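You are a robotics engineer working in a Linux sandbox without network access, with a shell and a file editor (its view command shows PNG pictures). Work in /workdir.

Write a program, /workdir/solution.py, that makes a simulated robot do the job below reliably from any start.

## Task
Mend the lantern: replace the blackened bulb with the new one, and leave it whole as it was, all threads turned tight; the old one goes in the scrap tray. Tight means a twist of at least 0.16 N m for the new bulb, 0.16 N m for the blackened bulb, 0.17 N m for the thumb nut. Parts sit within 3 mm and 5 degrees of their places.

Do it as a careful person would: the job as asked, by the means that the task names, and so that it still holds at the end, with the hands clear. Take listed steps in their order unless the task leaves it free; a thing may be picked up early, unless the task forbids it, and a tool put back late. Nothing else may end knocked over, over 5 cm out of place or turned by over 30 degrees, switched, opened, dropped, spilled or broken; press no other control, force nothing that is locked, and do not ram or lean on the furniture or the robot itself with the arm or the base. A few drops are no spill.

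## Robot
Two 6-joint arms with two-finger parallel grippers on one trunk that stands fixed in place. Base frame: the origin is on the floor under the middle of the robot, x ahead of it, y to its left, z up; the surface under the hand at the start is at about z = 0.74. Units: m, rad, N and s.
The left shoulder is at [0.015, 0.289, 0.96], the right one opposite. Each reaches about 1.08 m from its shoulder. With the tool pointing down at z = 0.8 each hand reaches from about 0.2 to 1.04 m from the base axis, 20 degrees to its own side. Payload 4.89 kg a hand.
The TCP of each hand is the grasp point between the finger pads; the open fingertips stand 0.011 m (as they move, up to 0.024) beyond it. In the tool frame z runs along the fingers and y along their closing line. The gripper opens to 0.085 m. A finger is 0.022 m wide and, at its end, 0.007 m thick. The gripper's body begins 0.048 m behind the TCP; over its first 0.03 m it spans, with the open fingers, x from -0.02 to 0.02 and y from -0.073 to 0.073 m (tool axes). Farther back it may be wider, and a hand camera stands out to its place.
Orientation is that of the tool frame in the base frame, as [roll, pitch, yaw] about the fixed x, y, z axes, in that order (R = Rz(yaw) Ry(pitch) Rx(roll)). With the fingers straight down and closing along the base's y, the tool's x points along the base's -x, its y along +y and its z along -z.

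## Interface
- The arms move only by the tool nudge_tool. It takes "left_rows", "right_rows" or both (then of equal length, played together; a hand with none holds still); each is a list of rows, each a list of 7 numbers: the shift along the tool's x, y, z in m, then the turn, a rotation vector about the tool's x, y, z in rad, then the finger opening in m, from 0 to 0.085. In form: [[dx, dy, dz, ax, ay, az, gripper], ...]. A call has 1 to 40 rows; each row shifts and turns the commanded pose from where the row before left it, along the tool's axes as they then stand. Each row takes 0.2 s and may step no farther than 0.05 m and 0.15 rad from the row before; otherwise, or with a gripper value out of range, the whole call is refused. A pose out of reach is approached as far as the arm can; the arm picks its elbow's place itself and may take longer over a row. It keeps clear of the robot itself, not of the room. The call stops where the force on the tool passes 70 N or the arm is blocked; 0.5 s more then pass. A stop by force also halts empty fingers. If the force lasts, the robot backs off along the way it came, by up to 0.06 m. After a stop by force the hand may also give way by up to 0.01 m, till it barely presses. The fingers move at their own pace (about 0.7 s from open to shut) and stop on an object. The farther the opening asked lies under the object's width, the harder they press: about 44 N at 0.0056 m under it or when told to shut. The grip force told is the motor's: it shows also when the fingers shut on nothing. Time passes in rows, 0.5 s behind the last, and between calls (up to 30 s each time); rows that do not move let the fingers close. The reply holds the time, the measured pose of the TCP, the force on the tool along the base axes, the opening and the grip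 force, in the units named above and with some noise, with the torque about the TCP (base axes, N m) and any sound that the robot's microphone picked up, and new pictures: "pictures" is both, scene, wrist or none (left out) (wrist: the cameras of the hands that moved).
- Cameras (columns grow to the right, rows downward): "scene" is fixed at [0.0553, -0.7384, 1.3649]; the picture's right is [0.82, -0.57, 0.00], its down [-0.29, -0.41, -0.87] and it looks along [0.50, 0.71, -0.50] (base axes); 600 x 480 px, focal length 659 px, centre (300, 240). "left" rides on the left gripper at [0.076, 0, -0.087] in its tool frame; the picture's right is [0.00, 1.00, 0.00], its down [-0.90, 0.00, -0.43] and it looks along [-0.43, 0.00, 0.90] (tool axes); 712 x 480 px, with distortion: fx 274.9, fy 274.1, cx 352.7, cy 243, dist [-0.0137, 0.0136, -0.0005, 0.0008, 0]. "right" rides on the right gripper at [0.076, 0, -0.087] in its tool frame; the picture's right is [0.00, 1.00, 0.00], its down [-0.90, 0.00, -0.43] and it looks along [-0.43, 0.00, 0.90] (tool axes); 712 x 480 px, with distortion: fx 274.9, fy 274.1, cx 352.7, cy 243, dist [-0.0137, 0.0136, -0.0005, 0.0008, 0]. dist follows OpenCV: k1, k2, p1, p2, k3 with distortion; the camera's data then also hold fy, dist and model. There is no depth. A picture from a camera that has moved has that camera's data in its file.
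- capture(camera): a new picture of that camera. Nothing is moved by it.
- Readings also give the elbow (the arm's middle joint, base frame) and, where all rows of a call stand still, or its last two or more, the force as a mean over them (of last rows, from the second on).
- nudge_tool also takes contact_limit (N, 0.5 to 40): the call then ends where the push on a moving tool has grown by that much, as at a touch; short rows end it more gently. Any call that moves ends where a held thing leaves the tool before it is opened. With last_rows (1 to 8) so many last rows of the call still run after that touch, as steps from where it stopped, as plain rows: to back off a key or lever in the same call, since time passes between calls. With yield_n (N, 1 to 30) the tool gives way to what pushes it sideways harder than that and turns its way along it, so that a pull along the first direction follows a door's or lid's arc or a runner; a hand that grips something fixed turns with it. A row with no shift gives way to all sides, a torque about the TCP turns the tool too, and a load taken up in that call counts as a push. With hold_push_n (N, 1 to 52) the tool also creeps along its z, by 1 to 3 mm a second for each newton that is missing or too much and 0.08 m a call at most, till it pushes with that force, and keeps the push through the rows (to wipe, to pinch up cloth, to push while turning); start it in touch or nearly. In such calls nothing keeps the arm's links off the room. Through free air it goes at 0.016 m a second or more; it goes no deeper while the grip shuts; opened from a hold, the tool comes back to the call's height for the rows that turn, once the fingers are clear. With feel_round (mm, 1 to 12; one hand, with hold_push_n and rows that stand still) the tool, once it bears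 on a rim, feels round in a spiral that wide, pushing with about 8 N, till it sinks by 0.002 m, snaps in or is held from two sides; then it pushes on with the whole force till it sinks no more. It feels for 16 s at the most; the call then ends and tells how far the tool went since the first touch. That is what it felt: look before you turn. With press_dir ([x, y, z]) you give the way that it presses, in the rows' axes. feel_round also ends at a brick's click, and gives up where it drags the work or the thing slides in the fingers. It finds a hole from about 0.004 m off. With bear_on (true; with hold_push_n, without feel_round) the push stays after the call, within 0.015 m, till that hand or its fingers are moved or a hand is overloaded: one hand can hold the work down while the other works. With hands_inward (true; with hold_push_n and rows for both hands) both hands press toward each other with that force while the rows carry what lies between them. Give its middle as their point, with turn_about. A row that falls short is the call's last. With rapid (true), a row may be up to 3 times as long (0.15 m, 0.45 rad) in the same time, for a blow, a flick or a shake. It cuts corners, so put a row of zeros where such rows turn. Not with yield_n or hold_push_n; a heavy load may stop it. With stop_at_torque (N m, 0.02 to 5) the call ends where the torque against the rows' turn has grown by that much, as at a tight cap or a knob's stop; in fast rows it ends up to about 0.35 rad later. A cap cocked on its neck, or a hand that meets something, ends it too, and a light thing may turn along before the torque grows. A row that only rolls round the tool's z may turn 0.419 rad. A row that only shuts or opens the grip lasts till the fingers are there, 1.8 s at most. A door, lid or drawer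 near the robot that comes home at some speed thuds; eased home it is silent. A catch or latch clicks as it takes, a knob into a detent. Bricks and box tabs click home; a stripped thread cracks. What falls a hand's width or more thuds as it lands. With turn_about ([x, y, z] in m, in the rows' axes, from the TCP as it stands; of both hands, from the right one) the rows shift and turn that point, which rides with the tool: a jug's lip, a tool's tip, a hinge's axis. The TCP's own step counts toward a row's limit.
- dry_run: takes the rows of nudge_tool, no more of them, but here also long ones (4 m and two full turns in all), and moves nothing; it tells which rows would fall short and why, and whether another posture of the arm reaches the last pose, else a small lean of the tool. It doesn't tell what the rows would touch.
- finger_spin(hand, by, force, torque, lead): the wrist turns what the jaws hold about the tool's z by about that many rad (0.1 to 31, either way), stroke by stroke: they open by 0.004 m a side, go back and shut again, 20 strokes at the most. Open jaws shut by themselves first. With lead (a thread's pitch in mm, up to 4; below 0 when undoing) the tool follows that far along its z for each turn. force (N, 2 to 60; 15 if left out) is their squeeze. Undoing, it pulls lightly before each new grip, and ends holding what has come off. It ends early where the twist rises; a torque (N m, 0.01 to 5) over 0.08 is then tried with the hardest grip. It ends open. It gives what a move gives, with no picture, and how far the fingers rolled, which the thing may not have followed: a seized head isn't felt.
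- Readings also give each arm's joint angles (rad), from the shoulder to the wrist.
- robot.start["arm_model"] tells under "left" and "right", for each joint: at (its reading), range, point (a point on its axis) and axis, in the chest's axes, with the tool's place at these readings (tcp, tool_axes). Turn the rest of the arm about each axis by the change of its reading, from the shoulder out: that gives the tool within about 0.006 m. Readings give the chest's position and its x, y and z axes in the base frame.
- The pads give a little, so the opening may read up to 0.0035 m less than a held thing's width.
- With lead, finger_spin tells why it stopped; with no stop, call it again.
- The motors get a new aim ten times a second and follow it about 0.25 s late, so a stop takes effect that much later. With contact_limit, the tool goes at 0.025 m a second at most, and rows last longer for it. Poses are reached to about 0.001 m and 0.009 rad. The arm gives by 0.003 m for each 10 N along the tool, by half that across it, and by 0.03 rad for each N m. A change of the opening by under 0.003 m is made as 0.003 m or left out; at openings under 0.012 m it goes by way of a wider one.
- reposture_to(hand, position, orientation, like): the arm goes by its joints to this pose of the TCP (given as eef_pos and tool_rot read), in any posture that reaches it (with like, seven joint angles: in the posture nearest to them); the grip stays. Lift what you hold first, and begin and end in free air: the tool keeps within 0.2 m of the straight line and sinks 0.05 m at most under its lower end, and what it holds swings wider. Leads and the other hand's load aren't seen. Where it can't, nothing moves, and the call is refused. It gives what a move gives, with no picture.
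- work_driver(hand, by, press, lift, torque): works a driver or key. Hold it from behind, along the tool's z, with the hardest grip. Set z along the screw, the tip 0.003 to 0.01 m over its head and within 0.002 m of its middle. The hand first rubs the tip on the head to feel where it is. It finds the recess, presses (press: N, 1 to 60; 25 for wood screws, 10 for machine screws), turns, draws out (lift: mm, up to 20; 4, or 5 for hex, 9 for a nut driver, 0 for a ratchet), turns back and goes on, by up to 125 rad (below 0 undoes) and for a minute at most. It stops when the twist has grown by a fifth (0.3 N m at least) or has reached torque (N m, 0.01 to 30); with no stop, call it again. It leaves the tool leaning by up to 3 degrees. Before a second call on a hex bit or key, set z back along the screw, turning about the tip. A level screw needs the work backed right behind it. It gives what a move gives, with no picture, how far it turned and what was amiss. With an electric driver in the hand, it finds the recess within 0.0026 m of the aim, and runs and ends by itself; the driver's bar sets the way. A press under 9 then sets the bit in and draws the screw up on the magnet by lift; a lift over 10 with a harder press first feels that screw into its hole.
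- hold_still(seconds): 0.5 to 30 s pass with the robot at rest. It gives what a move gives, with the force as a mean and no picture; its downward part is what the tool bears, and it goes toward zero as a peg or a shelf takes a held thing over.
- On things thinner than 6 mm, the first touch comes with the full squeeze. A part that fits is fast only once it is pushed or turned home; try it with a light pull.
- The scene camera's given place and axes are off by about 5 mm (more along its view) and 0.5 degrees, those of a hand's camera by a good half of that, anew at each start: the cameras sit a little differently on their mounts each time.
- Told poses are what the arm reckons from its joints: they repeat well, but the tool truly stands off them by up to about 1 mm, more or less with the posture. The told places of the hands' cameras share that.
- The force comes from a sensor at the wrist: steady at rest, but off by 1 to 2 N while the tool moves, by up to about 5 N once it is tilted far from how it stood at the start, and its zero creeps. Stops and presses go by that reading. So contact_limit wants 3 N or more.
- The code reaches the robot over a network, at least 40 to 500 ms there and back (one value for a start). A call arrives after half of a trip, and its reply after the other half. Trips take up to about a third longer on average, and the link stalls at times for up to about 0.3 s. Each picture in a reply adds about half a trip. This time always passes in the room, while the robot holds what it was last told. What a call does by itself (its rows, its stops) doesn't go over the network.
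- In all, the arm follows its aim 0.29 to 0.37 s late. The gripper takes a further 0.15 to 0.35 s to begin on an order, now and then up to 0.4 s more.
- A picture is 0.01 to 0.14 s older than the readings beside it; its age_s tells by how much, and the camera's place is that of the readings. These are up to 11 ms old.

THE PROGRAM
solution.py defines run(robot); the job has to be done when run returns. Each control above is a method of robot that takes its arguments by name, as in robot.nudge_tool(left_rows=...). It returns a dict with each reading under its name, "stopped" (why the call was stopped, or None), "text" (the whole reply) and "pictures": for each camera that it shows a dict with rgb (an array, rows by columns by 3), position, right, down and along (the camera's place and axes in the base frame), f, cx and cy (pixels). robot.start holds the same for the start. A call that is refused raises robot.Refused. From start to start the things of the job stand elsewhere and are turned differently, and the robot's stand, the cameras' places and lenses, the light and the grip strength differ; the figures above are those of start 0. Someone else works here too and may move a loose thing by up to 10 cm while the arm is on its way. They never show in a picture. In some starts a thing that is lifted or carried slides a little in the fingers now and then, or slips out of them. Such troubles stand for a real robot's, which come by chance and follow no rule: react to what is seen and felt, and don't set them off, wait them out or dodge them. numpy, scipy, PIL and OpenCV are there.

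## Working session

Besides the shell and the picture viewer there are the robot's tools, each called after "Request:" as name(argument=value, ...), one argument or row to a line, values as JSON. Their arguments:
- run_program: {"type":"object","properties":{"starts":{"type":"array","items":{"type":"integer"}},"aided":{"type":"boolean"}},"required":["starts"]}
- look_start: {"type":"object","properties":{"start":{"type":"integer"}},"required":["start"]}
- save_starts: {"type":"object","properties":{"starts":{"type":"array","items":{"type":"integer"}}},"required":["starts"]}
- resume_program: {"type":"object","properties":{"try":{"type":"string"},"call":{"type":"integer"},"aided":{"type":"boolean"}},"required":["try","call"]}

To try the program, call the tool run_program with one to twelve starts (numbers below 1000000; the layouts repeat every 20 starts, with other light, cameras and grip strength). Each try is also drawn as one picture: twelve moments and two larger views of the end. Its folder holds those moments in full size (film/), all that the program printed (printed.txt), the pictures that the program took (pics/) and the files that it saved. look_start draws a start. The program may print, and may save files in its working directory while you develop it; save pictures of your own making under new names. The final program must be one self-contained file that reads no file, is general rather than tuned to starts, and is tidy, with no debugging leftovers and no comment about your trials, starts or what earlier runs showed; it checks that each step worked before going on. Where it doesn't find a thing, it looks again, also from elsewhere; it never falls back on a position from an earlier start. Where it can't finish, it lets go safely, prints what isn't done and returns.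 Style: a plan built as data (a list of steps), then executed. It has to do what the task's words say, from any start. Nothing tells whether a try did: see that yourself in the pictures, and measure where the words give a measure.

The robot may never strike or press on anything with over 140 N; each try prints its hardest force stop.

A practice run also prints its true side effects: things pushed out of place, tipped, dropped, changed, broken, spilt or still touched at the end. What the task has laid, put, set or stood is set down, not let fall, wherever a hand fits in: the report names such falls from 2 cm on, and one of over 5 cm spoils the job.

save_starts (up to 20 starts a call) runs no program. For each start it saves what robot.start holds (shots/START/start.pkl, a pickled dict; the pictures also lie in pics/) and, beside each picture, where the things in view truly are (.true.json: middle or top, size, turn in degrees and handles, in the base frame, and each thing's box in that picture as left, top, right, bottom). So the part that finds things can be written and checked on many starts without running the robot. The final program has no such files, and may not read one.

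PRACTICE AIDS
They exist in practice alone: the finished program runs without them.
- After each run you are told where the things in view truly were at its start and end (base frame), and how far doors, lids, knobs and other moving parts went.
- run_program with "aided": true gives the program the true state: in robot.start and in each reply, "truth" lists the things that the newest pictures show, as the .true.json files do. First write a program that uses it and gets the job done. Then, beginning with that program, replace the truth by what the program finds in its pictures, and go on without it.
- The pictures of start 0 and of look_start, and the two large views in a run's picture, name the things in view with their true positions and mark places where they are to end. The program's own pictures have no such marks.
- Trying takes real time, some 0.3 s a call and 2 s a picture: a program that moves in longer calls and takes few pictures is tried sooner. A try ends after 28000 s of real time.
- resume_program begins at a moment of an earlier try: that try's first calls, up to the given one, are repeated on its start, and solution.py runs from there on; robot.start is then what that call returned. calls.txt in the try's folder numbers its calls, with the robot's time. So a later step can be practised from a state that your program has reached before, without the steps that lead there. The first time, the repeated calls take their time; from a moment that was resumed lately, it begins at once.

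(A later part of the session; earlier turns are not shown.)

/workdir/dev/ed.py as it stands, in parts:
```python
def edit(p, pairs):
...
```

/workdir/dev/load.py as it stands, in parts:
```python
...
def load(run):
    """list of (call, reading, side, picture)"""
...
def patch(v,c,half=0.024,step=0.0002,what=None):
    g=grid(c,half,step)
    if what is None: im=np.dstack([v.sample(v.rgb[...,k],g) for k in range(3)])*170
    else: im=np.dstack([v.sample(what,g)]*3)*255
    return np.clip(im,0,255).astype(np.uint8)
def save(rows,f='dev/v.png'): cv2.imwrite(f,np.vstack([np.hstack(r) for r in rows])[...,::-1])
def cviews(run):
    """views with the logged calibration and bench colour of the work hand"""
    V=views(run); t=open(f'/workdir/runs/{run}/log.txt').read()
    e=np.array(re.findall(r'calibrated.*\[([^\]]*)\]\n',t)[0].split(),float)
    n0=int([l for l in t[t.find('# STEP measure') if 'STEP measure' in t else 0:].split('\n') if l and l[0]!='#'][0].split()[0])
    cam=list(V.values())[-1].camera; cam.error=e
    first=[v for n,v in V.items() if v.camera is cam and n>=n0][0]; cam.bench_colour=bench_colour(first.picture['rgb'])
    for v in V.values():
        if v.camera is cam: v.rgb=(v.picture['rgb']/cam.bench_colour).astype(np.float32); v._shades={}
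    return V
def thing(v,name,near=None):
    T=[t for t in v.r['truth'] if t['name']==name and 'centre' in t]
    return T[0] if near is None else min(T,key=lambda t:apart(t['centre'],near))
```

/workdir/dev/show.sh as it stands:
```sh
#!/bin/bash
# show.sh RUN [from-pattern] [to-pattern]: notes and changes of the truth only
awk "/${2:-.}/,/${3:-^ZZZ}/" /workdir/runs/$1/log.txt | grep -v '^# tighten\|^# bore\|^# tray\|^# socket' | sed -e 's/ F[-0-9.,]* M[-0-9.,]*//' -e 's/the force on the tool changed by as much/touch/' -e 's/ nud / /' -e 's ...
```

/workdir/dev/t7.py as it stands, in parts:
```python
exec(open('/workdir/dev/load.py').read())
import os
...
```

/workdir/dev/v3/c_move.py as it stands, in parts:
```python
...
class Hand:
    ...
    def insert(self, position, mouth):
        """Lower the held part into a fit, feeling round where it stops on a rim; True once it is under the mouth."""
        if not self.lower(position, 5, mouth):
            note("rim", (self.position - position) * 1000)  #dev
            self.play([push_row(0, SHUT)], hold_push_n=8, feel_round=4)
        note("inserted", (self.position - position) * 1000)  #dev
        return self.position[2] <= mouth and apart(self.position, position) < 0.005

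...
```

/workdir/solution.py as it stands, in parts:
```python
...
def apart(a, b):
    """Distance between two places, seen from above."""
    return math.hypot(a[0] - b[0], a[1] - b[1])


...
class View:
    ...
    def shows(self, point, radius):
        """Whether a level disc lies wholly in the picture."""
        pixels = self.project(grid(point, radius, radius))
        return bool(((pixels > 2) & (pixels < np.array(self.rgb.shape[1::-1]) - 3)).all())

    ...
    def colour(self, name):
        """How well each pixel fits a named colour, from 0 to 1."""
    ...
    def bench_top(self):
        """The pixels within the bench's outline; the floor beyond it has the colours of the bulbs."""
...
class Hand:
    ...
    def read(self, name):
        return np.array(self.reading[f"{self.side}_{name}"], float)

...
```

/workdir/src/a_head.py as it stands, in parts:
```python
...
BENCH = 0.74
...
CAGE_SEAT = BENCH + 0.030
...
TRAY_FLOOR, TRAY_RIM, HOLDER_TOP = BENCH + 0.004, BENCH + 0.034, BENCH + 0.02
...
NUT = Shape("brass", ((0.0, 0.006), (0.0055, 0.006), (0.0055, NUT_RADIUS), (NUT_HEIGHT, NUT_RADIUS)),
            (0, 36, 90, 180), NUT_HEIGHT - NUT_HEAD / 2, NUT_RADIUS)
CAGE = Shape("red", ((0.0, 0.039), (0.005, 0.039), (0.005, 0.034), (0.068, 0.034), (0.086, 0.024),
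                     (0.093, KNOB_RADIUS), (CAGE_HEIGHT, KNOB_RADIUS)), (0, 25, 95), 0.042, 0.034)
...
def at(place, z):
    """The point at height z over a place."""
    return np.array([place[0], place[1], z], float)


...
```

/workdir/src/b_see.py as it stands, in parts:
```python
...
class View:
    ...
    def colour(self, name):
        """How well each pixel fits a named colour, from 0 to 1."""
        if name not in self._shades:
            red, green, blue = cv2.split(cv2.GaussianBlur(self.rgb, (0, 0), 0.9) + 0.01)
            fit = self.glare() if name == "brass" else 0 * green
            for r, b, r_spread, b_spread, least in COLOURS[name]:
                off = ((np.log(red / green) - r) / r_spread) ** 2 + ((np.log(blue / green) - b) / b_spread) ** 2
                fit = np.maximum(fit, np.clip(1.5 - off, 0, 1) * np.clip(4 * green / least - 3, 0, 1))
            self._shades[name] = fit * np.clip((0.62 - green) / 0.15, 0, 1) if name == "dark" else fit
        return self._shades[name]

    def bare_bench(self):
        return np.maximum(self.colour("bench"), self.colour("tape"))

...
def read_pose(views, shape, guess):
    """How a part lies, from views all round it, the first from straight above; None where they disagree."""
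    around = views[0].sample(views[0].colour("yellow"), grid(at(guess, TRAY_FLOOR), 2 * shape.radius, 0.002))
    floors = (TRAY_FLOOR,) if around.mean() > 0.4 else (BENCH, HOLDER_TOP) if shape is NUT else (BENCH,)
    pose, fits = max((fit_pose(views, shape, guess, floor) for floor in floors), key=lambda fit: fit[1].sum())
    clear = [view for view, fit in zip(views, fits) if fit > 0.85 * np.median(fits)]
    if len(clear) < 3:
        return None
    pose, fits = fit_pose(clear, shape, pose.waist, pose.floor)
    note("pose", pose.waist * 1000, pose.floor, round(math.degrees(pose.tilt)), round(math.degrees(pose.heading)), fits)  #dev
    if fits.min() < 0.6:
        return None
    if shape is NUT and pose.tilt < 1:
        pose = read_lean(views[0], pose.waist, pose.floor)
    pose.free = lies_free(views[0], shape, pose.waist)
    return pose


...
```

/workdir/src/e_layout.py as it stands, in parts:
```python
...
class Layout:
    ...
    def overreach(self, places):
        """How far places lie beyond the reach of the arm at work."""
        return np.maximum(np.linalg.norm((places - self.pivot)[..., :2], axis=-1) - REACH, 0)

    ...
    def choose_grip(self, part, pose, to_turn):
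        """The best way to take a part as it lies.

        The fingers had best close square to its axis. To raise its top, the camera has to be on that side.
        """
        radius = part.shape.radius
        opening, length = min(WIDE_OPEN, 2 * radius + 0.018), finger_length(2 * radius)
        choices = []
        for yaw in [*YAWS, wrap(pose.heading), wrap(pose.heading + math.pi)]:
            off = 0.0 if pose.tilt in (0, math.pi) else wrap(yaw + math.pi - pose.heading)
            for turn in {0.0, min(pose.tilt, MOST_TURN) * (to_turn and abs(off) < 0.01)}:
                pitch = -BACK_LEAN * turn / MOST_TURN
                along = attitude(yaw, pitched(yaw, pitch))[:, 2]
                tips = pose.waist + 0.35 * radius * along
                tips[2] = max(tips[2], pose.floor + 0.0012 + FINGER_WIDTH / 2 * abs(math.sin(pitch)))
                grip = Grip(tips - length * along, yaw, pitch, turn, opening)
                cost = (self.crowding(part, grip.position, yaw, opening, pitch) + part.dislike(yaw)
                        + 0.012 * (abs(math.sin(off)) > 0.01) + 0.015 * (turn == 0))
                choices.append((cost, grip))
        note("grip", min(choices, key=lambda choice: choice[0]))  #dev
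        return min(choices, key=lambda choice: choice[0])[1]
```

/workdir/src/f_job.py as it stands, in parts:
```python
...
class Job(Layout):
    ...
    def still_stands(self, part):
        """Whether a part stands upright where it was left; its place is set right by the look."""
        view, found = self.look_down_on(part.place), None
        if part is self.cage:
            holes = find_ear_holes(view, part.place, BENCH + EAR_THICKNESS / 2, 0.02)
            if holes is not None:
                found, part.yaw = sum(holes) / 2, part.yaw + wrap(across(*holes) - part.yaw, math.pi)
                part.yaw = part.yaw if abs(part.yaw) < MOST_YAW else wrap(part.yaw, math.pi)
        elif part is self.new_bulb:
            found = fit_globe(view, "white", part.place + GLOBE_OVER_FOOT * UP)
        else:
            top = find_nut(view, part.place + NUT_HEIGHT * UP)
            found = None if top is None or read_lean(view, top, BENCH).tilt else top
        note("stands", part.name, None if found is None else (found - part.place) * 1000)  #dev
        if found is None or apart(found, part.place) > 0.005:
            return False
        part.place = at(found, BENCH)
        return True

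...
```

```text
truly, parts that move: socket lid turns from 0 (shut) to 115 (open) degrees: -0 at the start, -0 to -0 on the way, -0 at the end; brown mailer right back ear turns from 90 (shut) to 0 (open) degrees: 0 at the start, 0 to 0 on the way, 0 at the end; brown mailer right lid wing turns from 90 (shut) to 0 (open) degrees: 0 at the start, 0 to 0 on the way, 0 at the end; brown mailer right inner wall turns from 90 (shut) to 0 (open) degrees: 0 at the start, 0 to 0 on the way, 0 at the end; brown mailer right wall top turns from 90 (shut) to 0 (open) degrees: 0 at the start, 0 to 0 on the way, 0 at the end; brown mailer right outer wall turns from 90 (shut) to 0 (open) degrees: -0 at the start, -0 to -0 on the way, -0 at the end; brown mailer lid turns from 90 (shut) to 0 (open) degrees: -0 at the start, -0 to -0 on the way, -0 at the end; brown mailer back wall turns from 90 (shut) to 0 (open) degrees: -0 at the start, -0 to -0 on the way, -0 at the end
Trying to take the cage off: stopped in row 9 (left hand): the held thing left the tool; the commanded pose is now the measured one
Trying to take the cage off: the hand met something at the cage
Trying to put the blackened bulb in the tray: test drop
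Trying to see that the blackened bulb is in the tray: the hand met something at the blackened bulb
Trying to screw the new bulb in: test drop
Trying to set aside what is held: the new bulb sticks
Trying to put the cage on: test drop
Trying to screw the right nut on: stopped in row 5 (left hand): the held thing left the tool; the commanded pose is now the measured one
The lantern is mended.

start 166: the program ran to its end; ended at 1427 s after 739 calls; force stops 0; side effects: none; picture: runs/027_start166/film.png
truly, at the start (base frame, m): caged glass middle [0.613, 0.04, 0.824], turned -90.0 degrees; new bulb middle [0.465, 0.1, 0.781], turned -57.0 degrees; thumb nut middle [0.613, 0.102, 0.782], turned -90.0 degrees; thumb nut middle [0.613, -0.022, 0.782], turned -90.0 degrees; blackened bulb middle [0.613, 0.04, 0.807], turned -90.0 degrees; scrap tray top [0.578, -0.13, 0.744], turned 90.0 degrees; blue bus bar middle [0.638, -0.335, 0.747], turned 0.0 degrees; brown bus bar middle [0.638, -0.295, 0.747], turned 0.0 degrees; cartridge fuse middle [0.783, -0.31, 0.76], turned -90.0 degrees; green bus bar middle [0.638, -0.255, 0.747], turned 0.0 degrees; socket lid middle [0.722, 0.345, 0.794], turned to -0.0 degrees (shut 0.0, open 115.0); strip gland middle [0.578, -0.387, 0.752], turned -180.0 degrees; fuse block middle [0.783, -0.31, 0.747], turned -90.0 degrees; brown mailer right inner wall middle [0.543, 0.367, 0.741], turned to 0.0 degrees (shut 90.0, open 0.0); green sample socket middle [0.718, 0.345, 0.768], turned -90.0 degrees; brown mailer right wall top middle [0.543, 0.404, 0.741], turned to 0.0 degrees (shut 90.0, open 0.0)
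truly, at the end (base frame, m): caged glass middle [0.614, 0.041, 0.824], turned -90.0 degrees; new bulb middle [0.613, 0.04, 0.807], turned -23.0 degrees; thumb nut middle [0.613, 0.102, 0.782], turned -41.0 degrees; thumb nut middle [0.613, -0.022, 0.782], turned -50.0 degrees; blackened bulb middle [0.578, -0.13, 0.781], turned 86.0 degrees; scrap tray top [0.578, -0.13, 0.744], turned 90.0 degrees; rocker switch middle [0.573, -0.52, 0.753], turned -90.0 degrees; bulb holder middle [0.481, 0.076, 0.75], turned -57.0 degrees; terminal block middle [0.573, -0.465, 0.747], turned -90.0 degrees; scrap tray middle [0.578, -0.13, 0.757], turned -90.0 degrees; strip base middle [0.668, -0.535, 0.769], turned -90.0 degrees; strip gland middle [0.578, -0.387, 0.752], turned -180.0 degrees; neutral bar middle [0.563, -0.925, 0.751], turned -90.0 degrees; blue bus bar middle [0.638, -0.335, 0.747], turned 0.0 degrees
truly, parts that move: socket lid turns from 0 (shut) to 115 (open) degrees: -0 at the start, -0 to -0 on the way, -0 at the end; brown mailer right inner wall turns from 90 (shut) to 0 (open) degrees: 0 at the start, 0 to 0 on the way, 0 at the end; brown mailer right wall top turns from 90 (shut) to 0 (open) degrees: 0 at the start, 0 to 0 on the way, 0 at the end; brown mailer left front ear turns from 90 (shut) to 0 (open) degrees: -0 at the start, -0 to -0 on the way, -0 at the end; brown mailer front wall turns from 90 (shut) to 0 (open) degrees: 0 at the start, 0 to 0 on the way, 0 at the end; brown mailer left outer wall turns from 90 (shut) to 0 (open) degrees: -0 at the start, -0 to -0 on the way, -0 at the end; brown mailer left wall top turns from 90 (shut) to 0 (open) degrees: 0 at the start, 0 to 0 on the way, 0 at the end; brown mailer left inner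 wall turns from 90 (shut) to 0 (open) degrees: 0 at the start, 0 to 0 on the way, 0 at the end
Trying to put the blackened bulb in the tray: test drop
Trying to screw the new bulb in: test drop
Trying to screw the new bulb in: the bulb does not go onto its thread
Trying to put the cage on: test drop
The lantern is mended.

start 167: the program ran to its end; ended at 1188 s after 652 calls; force stops 0; side effects: none; picture: runs/027_start167/film.png
truly, at the start (base frame, m): caged glass middle [0.563, 0.09, 0.824], turned -90.0 degrees; new bulb middle [0.466, 0.097, 0.781], turned -102.0 degrees; thumb nut middle [0.563, 0.152, 0.782], turned -90.0 degrees; thumb nut middle [0.563, 0.028, 0.782], turned -90.0 degrees; blackened bulb middle [0.563, 0.09, 0.807], turned -90.0 degrees; scrap tray top [0.6, -0.062, 0.744], turned -80.0 degrees; green bus bar middle [0.588, -0.205, 0.747], turned 0.0 degrees; brown bus bar middle [0.588, -0.245, 0.747], turned 0.0 degrees; socket lid middle [0.672, 0.395, 0.794], turned to -0.0 degrees (shut 0.0, open 115.0); blue bus bar middle [0.588, -0.285, 0.747], turned 0.0 degrees; cartridge fuse middle [0.733, -0.26, 0.76], turned -90.0 degrees; scrap tray middle [0.6, -0.062, 0.757], turned 100.0 degrees; strip gland middle [0.528, -0.337, 0.752], turned -180.0 degrees; green sample socket middle [0.668, 0.395, 0.768], turned -90.0 degrees; fuse block middle [0.733, -0.26, 0.747], turned -90.0 degrees; terminal block middle [0.523, -0.415, 0.747], turned -90.0 degrees
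truly, at the end (base frame, m): caged glass middle [0.562, 0.09, 0.824], turned -90.0 degrees; new bulb middle [0.563, 0.09, 0.807], turned 150.0 degrees; thumb nut middle [0.563, 0.152, 0.782], turned 6.0 degrees; thumb nut middle [0.563, 0.028, 0.782], turned 22.0 degrees; blackened bulb middle [0.6, -0.062, 0.781], turned 84.0 degrees; scrap tray top [0.6, -0.062, 0.744], turned -80.0 degrees; rocker switch middle [0.523, -0.47, 0.753], turned -90.0 degrees; terminal block middle [0.523, -0.415, 0.747], turned -90.0 degrees; bulb holder middle [0.46, 0.068, 0.75], turned -103.0 degrees; strip base middle [0.618, -0.485, 0.769], turned -90.0 degrees; strip gland middle [0.528, -0.337, 0.752], turned -180.0 degrees; scrap tray middle [0.6, -0.062, 0.757], turned 100.0 degrees; strip hood middle [0.733, -0.485, 0.759], turned -90.0 degrees; neutral bar middle [0.513, -0.875, 0.751], turned -90.0 degrees; blue bus bar middle [0.588, -0.285, 0.747], turned 0.0 degrees; lantern leaflet middle [0.812, 0.121, 0.873], turned -93.0 degrees
truly, parts that move: socket lid turns from 0 (shut) to 115 (open) degrees: -0 at the start, -0 to -0 on the way, -0 at the end; brown mailer right lid wing turns from 90 (shut) to 0 (open) degrees: 0 at the start, 0 to 0 on the way, 0 at the end; brown mailer right back ear turns from 90 (shut) to 0 (open) degrees: 0 at the start, 0 to 0 on the way, 0 at the end; brown mailer right inner wall turns from 90 (shut) to 0 (open) degrees: 0 at the start, 0 to 0 on the way, 0 at the end; brown mailer right wall top turns from 90 (shut) to 0 (open) degrees: 0 at the start, 0 to 0 on the way, 0 at the end; brown mailer right outer wall turns from 90 (shut) to 0 (open) degrees: -0 at the start, -0 to -0 on the way, -0 at the end; brown mailer right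 front ear turns from 90 (shut) to 0 (open) degrees: -0 at the start, -0 to -0 on the way, -0 at the end
Trying to put the blackened bulb in the tray: test drop
Trying to screw the new bulb in: test drop
Trying to screw the left nut on: the nut is not where it was
The lantern is mended.

start 168: the program ran to its end; ended at 1449 s after 813 calls; force stops 0; side effects: none; picture: runs/027_start168/film.png
truly, at the start (base frame, m): caged glass middle [0.663, 0.09, 0.824], turned -90.0 degrees; new bulb middle [0.49, 0.072, 0.781], turned -70.0 degrees; thumb nut middle [0.663, 0.152, 0.782], turned -90.0 degrees; thumb nut middle [0.663, 0.028, 0.782], turned -90.0 degrees; blackened bulb middle [0.663, 0.09, 0.807], turned -90.0 degrees; scrap tray top [0.628, -0.08, 0.744], turned 90.0 degrees; scrap tray middle [0.628, -0.08, 0.757], turned -90.0 degrees; green bus bar middle [0.688, -0.205, 0.747], turned 0.0 degrees; brown bus bar middle [0.688, -0.245, 0.747], turned 0.0 degrees; blue bus bar middle [0.688, -0.285, 0.747], turned 0.0 degrees; strip gland middle [0.628, -0.337, 0.752], turned -180.0 degrees; brown mailer right inner wall middle [0.593, 0.417, 0.741], turned to 0.0 degrees (shut 90.0, open 0.0); brown mailer right wall top middle [0.593, 0.454, 0.741], turned to 0.0 degrees (shut 90.0, open 0.0); bulb holder middle [0.5, 0.044, 0.75], turned -70.0 degrees; brown mailer right front ear middle [0.506, 0.506, 0.741], turned to -0.0 degrees (shut 90.0, open 0.0); brown mailer right outer wall middle [0.593, 0.492, 0.741], turned to -0.0 degrees (shut 90.0, open 0.0)
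truly, at the end (base frame, m): caged glass middle [0.663, 0.09, 0.824], turned -90.0 degrees; new bulb middle [0.663, 0.09, 0.807], turned -175.0 degrees; thumb nut middle [0.663, 0.152, 0.782], turned -71.0 degrees; thumb nut middle [0.663, 0.028, 0.782], turned -113.0 degrees; blackened bulb middle [0.634, -0.083, 0.764], turned 84.0 degrees; scrap tray top [0.628, -0.08, 0.744], turned 90.0 degrees; bulb holder middle [0.5, 0.044, 0.75], turned -70.0 degrees; rocker switch middle [0.623, -0.47, 0.753], turned -90.0 degrees; terminal block middle [0.623, -0.415, 0.747], turned -90.0 degrees; scrap tray middle [0.628, -0.08, 0.757], turned -90.0 degrees; strip gland middle [0.628, -0.337, 0.752], turned -180.0 degrees; strip base middle [0.718, -0.485, 0.769], turned -90.0 degrees
truly, parts that move: brown mailer right inner wall turns from 90 (shut) to 0 (open) degrees: 0 at the start, 0 to 0 on the way, 0 at the end; brown mailer right wall top turns from 90 (shut) to 0 (open) degrees: 0 at the start, 0 to 0 on the way, 0 at the end; brown mailer right front ear turns from 90 (shut) to 0 (open) degrees: -0 at the start, -0 to -0 on the way, -0 at the end; brown mailer right outer wall turns from 90 (shut) to 0 (open) degrees: -0 at the start, -0 to -0 on the way, -0 at the end; socket lid turns from 0 (shut) to 115 (open) degrees: -0 at the start, -0 to -0 on the way, -0 at the end; brown mailer right back ear turns from 90 (shut) to 0 (open) degrees: 0 at the start, 0 to 0 on the way, 0 at the end; brown mailer right lid wing turns from 90 (shut) to 0 (open) degrees: 0 at the start, 0 to 0 on the way, 0 at the end; brown mailer back wall turns from 90 (shut) to 0 (open) degrees: -0 at the start, -0 to -0 on the way, -0 at the end
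Trying to put the blackened bulb in the tray: test drop
Trying to see that the blackened bulb is in the tray: the blackened bulb is nowhere to be seen
Trying to see that the blackened bulb is in the tray: the blackened bulb is nowhere to be seen
Trying to see that the blackened bulb is in the tray: the blackened bulb is nowhere to be seen
Trying to see that the blackened bulb is in the tray: the blackened bulb is nowhere to be seen
Trying to screw the new bulb in: test drop
Trying to see that the blackened bulb is still in the tray: the blackened bulb is nowhere to be seen
The lantern is mended.

start 169: the program ran to its end; ended at 1689 s after 848 calls; force stops 0; side effects: cl burnt was dropped, not set down; picture: runs/027_start169/film.png
truly, at the start (base frame, m): caged glass middle [0.613, 0.04, 0.824], turned -90.0 degrees; new bulb middle [0.455, 0.095, 0.781], turned -96.0 degrees; thumb nut middle [0.613, 0.102, 0.782], turned -90.0 degrees; thumb nut middle [0.613, -0.022, 0.782], turned -90.0 degrees; blackened bulb middle [0.613, 0.04, 0.807], turned -90.0 degrees; scrap tray top [0.578, -0.13, 0.744], turned 90.0 degrees; scrap tray middle [0.578, -0.13, 0.757], turned -90.0 degrees; socket lid middle [0.722, 0.345, 0.794], turned to -0.0 degrees (shut 0.0, open 115.0); green bus bar middle [0.638, -0.255, 0.747], turned 0.0 degrees; green sample socket middle [0.718, 0.345, 0.768], turned -90.0 degrees; brown mailer right inner wall middle [0.543, 0.367, 0.741], turned to 0.0 degrees (shut 90.0, open 0.0); brown bus bar middle [0.638, -0.295, 0.747], turned 0.0 degrees; lantern leaflet middle [0.795, 0.067, 0.873], turned -93.0 degrees; brown mailer right wall top middle [0.543, 0.404, 0.741], turned to 0.0 degrees (shut 90.0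, open 0.0); bulb holder middle [0.452, 0.065, 0.75], turned -96.0 degrees; blue bus bar middle [0.638, -0.335, 0.747], turned 0.0 degrees
truly, at the end (base frame, m): caged glass middle [0.613, 0.04, 0.824], turned -90.0 degrees; new bulb middle [0.613, 0.04, 0.807], turned 148.0 degrees; thumb nut middle [0.613, 0.102, 0.782], turned -54.0 degrees; thumb nut middle [0.613, -0.022, 0.782], turned -48.0 degrees; blackened bulb middle [0.674, 0.002, 0.76], turned -112.0 degrees; scrap tray top [0.578, -0.13, 0.744], turned 90.0 degrees; green bus bar middle [0.638, -0.255, 0.747], turned 0.0 degrees; brown bus bar middle [0.638, -0.295, 0.747], turned 0.0 degrees; blue bus bar middle [0.638, -0.335, 0.747], turned 0.0 degrees; strip gland middle [0.578, -0.387, 0.752], turned -180.0 degrees; scrap tray middle [0.578, -0.13, 0.757], turned -90.0 degrees; rocker switch middle [0.573, -0.52, 0.753], turned -90.0 degrees; cartridge fuse middle [0.783, -0.31, 0.76], turned -90.0 degrees; fuse block middle [0.783, -0.31, 0.747], turned -90.0 degrees; terminal block middle [0.573, -0.465, 0.747], turned -90.0 degrees; strip base middle [0.668, -0.535, 0.769], turned -90.0 degrees
truly, parts that move: socket lid turns from 0 (shut) to 115 (open) degrees: -0 at the start, -0 to -0 on the way, -0 at the end; brown mailer right inner wall turns from 90 (shut) to 0 (open) degrees: 0 at the start, 0 to 0 on the way, 0 at the end; brown mailer right wall top turns from 90 (shut) to 0 (open) degrees: 0 at the start, 0 to 0 on the way, 0 at the end; brown mailer right outer wall turns from 90 (shut) to 0 (open) degrees: -0 at the start, -0 to -0 on the way, -0 at the end; brown mailer right back ear turns from 90 (shut) to 0 (open) degrees: 0 at the start, 0 to 0 on the way, 0 at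 the end; brown mailer right front ear turns from 90 (shut) to 0 (open) degrees: -0 at the start, -0 to -0 on the way, -0 at the end; brown mailer right lid wing turns from 90 (shut) to 0 (open) degrees: 0 at the start, 0 to 0 on the way, 0 at the end; brown mailer back wall turns from 90 (shut) to 0 (open) degrees: -0 at the start, -0 to -0 on the way, -0 at the end
Trying to put the blackened bulb in the tray: test drop
Trying to see that the blackened bulb is in the tray: the blackened bulb is nowhere to be seen
Trying to see that the blackened bulb is in the tray: the blackened bulb is nowhere to be seen
Trying to see that the blackened bulb is in the tray: the blackened bulb is nowhere to be seen
Trying to see that the blackened bulb is in the tray: the blackened bulb is nowhere to be seen
Trying to screw the new bulb in: test drop
Trying to see that the blackened bulb is still in the tray: the blackened bulb is nowhere to be seen
Trying to see that the blackened bulb is still in the tray: the blackened bulb is nowhere to be seen
Trying to see that the blackened bulb is still in the tray: the blackened bulb is nowhere to be seen
Trying to see that the blackened bulb is still in the tray: the blackened bulb is nowhere to be seen
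Not done: see that the blackened bulb is still in the tray; draw the hand clear
```

```bash
cd /workdir && cp solution.py dev/last_dev.py && cp dev/v3/solution.py solution.py; cat > dev/t1.py <<'E'
exec(open('/workdir/dev/load.py').read())
rows=[]
for run,name,col,nth in (('027_start160','blackened bulb','dark',0),('027_start164','blackened bulb','dark',0),('027_start168','blackened bulb','dark',0),('027_start169','blackened bulb','dark',0),('027_start160','new bulb','white',1)):
    t=open(f'runs/{run}/log.txt').read().split('\n')
    i=[k for k,l in enumerate(t) if 'DROP at' in l][nth]; after=int([l for l in t[:i] if l[0]!='#'][-1].split()[0])
    print(run,[l[:90] for l in t[i:i+90] if l.startswith(('# pose','# DROP'))][:3])
    V=cviews(run); sel=[]
    for k in V:
        try: th=thing(V[k],name)
        except Exception: continue
        if k>after+2 and apart(V[k].eye,th['centre'])<0.17 and V[k].shows(np.array(th['centre']),0.02): sel.append((k,th))
    sel=sel[:7]
    print([(k,((V[k].eye-sel[-1][1]['centre'])[:2]*100).round().tolist()) for k,_ in sel], sel[-1][1]['centre'],sel[-1][1]['tilt'])
    c=np.array(sel[-1][1]['centre'])
    rows.append([patch(V[k],c,0.07,0.001) for k,_ in sel])
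    rows.append([patch(V[k],c,0.07,0.001,V[k].colour(col)*V[k].bench_top()) for k,_ in sel])
save(rows)
E
python dev/t1.py
```

```text
027_start160 ['# DROP at [ 570. -230.  927.]']
[(233, [-10.0, -8.0]), (235, [-4.0, 9.0]), (237, [-6.0, -8.0]), (243, [-12.0, -7.0]), (249, [-1.0, 17.0]), (251, [-4.0, 2.0]), (253, [-1.0, 1.0])] [0.602, -0.146, 0.76] 77
027_start164 ['# DROP at [ 618. -110.  928.]']
[(234, [-2.0, -11.0]), (236, [5.0, 6.0]), (238, [2.0, -9.0]), (240, [-10.0, 6.0]), (244, [-3.0, -10.0]), (248, [-14.0, 10.0]), (264, [2.0, -9.0])] [0.566, -0.022, 0.76] 77
027_start168 ['# DROP at [666.  -5. 928.]', '# pose [668.5821  54.4812 791.5   ] 0.74 0 -180 [0.2664 0.3992 0.3647]']
[(233, [-7.0, -13.0]), (235, [0.0, 4.0]), (237, [-3.0, -6.0]), (239, [-16.0, 4.0]), (243, [2.0, 0.0]), (245, [3.0, 15.0]), (247, [-13.0, 0.0])] [0.665, 0.051, 0.807] 0
027_start169 ['# DROP at [616. -74. 928.]']
[(235, [-6.0, 4.0]), (237, [-9.0, -8.0]), (249, [-4.0, 12.0]), (251, [-4.0, -4.0]), (261, [-9.0, -8.0]), (265, [-7.0, -1.0]), (275, [-4.0, 11.0])] [0.674, 0.002, 0.76] 78
027_start160 ['# DROP at [469. -33. 928.]', '# pose [412.7875 -19.94   791.5   ] 0.74 0 -180 [0.8533 0.419  0.4452]', '# pose [412.7875 -14.3625 791.5   ] 0.74 0 -180 [0.85   0.4413 0.3777]']
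[(374, [-2.0, -4.0]), (376, [3.0, -1.0]), (378, [-3.0, 0.0]), (380, [1.0, 0.0]), (382, [1.0, 15.0]), (384, [-14.0, -0.0]), (386, [1.0, -15.0])] [0.412, -0.017, 0.797] 0
```

View /workdir/dev/v.png

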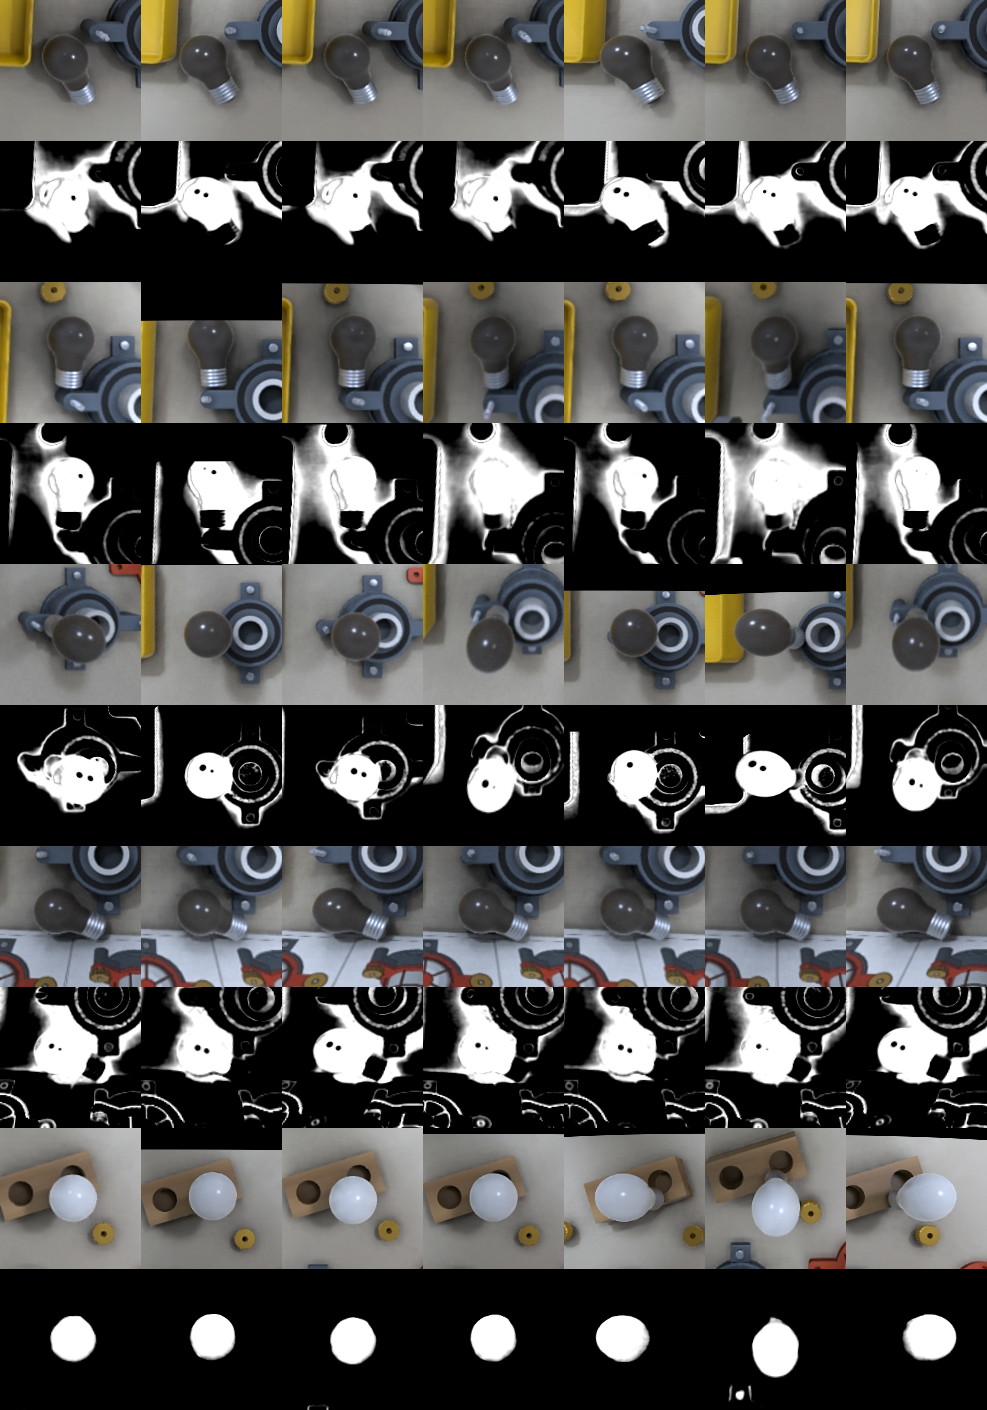

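```bash
cd /workdir && W=150 dev/show.sh 027_start163 'STEP take the cage' 'STEP put the bl' | grep -v '^# \(free\|knob\)' | tail -12; W=150 dev/show.sh 027_start163 'STEP screw the new' | head -24; grep -n 'did not get' -B7 runs/027_start163/log.txt | head -14 | cut -c1-150; grep -n 'did not get' -m1 -B1 runs/027_start163/log.txt | head -1 | cut -d' ' -f1; sed -n '/^4[45][0-9] /p' runs/027_start163/calls.txt | tail -3 | cut -c1-200
```

```text
220 t449 contact=12 617.2,97.0,809.6 y-1.40 w0.067 g38.8 C(615,109,808,97,119)
# open spot [0.737 0.051 0.74 ] -1.047 0.102
221 t452 617.6,97.0,980.3 y-1.40 w0.067 g38.7 C(615,109,979,97,119)
222 t453 617.3,97.2,981.1 y-1.39 w0.067 g38.8 C(615,109,983,94,99)
223 t456 737.3,51.6,981.1 y-1.05 w0.067 g38.9 C(731,62,983,112,99)
224 t458 738.2,51.7,896.2 y-1.04 w0.067 g38.9 C(736,55,908,-59,40)
225 t462 contact=4 737.1,52.1,815.5 y-1.04 w0.067 g38.9 STOP touch C(735,56,827,-58,38)
226 t464 contact=4 737.0,52.2,815.1 y-1.04 w0.067 g38.4 STOP touch C(735,55,827,-58,37)
227 t465 736.9,52.1,815.4 y-1.04 w0.085 g0.1 C(741,28,794,-47,0)
# pose [740.864 27.489 782. ] 0.74 0 -180 [0.841 0.898 0.864 0.828]
# stands cage [1.577 0.081 2.5 ]
# STEP put the blackened bulb in the tray
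# STEP screw the new bulb in
# spot new bulb [0.549 0.067] 0.0
# pose [481.024 26.470 791.5 ] 0.74 0 -180 [0.906 0.794 0.823]
# free 0.707
# stands new bulb [-1.098 0.744 55.293]
# globe [ 0.026 -0.040 4.350]
332 t664 contact=12 479.6,27.2,833.0 y-0.01 w0.044 g38.8 N(479,27,810,-80,0)
333 t666 479.5,27.1,928.0 y-0.01 w0.044 g39.3 N(479,27,905,-80,0)
334 t669 613.7,-60.6,928.6 y1.20 w0.058 g0.2 N(597,111,762,-76,78) H(483,-2,750,-79,0)
335 t670 613.6,-60.6,928.5 y1.21 w0.0 g31.5 N(670,238,759,-122,78)
# DROP at [614. -61. 928.]
# TROUBLE screw the new bulb in : test drop
# STEP screw the new bulb in
# spot new bulb [0.569 0.067] 0.0
# pose [665.978 251.922 762.864] 0.74 77 110 [0.766 0.767 0.755 0.755]
# free 0.780
# grip ((0.037), Grip(position=array([0.664, 0.255, 0.774]), yaw=(-1.221), pitch=(-0.335), turn=(1.343), opening=0.063))
# TROUBLE screw the new bulb in : the hand did not get to where it was sent
# TROUBLE back off : the hand did not get to where it was sent
# STEP screw the new bulb in
# spot new bulb [0.613 0.151] 0.0
# pose [664.666 251.874 762.864] 0.74 77 115 [0.760 0.740 0.735 0.750]
# free 0.772
# grip ((0.033), Grip(position=array([0.662, 0.255, 0.774]), yaw=(-1.134), pitch=(-0.335), turn=(1.343), opening=0.063))
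415-357 t699 nud  589.9,252.1,960.0 y-0.00 F-0.1,0.1,-0.1 M-0.02,-0.01,0.02 w0.0853 g0.0 
416-358 t701 nud  723.7,102.0,959.4 y-0.00 F0.3,0.6,0.1 M-0.11,0.03,0.03 w0.0853 g0.2 
417-359 t702 nud  723.7,102.0,959.5 y-0.00 F0.2,0.6,0.0 M-0.11,0.03,0.02 w0.0853 g0.0 
418-# pose [665.9786 251.9224 762.8648] 0.74 77 110 [0.7668 0.7674 0.7554 0.7557]
419-# free 0.7804
420-# grip (np.float64(0.03716821667865496), Grip(position=array([0.6646, 0.2558, 0.7746]), yaw=np.float64(-1.221730476396031), pitch=np.float64(-0.33
421-360 t706 nud  686.6,192.9,940.0 y-0.72 F-0.5,0.6,0.2 M-0.08,-0.07,0.04 w0.0632 g0.0 
422:# TROUBLE screw the new bulb in : the hand did not get to where it was sent
423-361 t707 nud  686.8,192.9,940.2 y-0.72 F-0.8,0.3,0.4 M-0.04,-0.09,0.04 w0.0632 g0.0 
424-362 t708 nud  686.8,192.9,940.2 y-0.73 F-0.6,0.4,0.1 M-0.07,-0.07,0.04 w0.0724 g0.2 
425-363 t709 nud contact=15 685.6,191.6,949.4 y-0.73 F-1.1,0.3,-0.3 M-0.07,-0.15,0.05 w0.0724 g0.1 
426:# TROUBLE back off : the hand did not get to where it was sent
--
442-376 t726 nud  589.8,251.6,960.0 y0.00 F0.1,0.2,0.0 M-0.05,0.02,0.03 w0.0853 g0.1 
421-360
457 843.1 s nudge_tool
458 844.3 s nudge_tool
459 845.4 s nudge_tool
```

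```bash
cd /workdir && python - <<'E'
import sys; sys.path.insert(0,'dev')
from ed import edit
edit('src/b_see.py',[('''fit * np.clip((0.62 - green) / 0.15, 0, 1) if name == "dark" else fit''','''fit * self.darkest(green) if name == "dark" else fit'''),
('''    def bare_bench(self):
''','''    @staticmethod
    def darkest(light):
        """Where a picture is about as dark as the darkest broad patch nearby: a dark thing, but not its shadow."""
        broad = cv2.medianBlur(np.clip(200 * light, 1, 255).astype(np.uint8), 21) / 200
        return np.clip((1.45 - light / np.minimum(ndimage.minimum_filter(broad, 61), 0.45)) / 0.2, 0, 1)

    def bare_bench(self):
'''),
('''    floors = (TRAY_FLOOR,) if around.mean() > 0.4 else (BENCH, HOLDER_TOP) if shape is NUT else (BENCH,)
''','''    floors = (TRAY_FLOOR,) if around.mean() > 0.4 else (BENCH,) if shape is CAGE else (BENCH, HOLDER_TOP, CAGE_SEAT)
''')])
edit('src/e_layout.py',[('''                        + 0.012 * (abs(math.sin(off)) > 0.01) + 0.015 * (turn == 0))
''','''                        + 0.012 * (abs(math.sin(off)) > 0.01) + 0.015 * (turn == 0) + self.overreach(tips - 0.3 * along))
''')])
edit('src/f_job.py',[('''        part.place = at(found, BENCH)
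        return True''','''        part.place = at(found, part.place[2])
        return True''')])
E
python dev/t1.py >/dev/null; python - <<'E'
from PIL import Image
im=Image.open('/workdir/dev/v.png'); im.crop((0,0,989,1128)).resize((742,846)).save('/workdir/dev/v.png')
E
```

```text
(no output)
```

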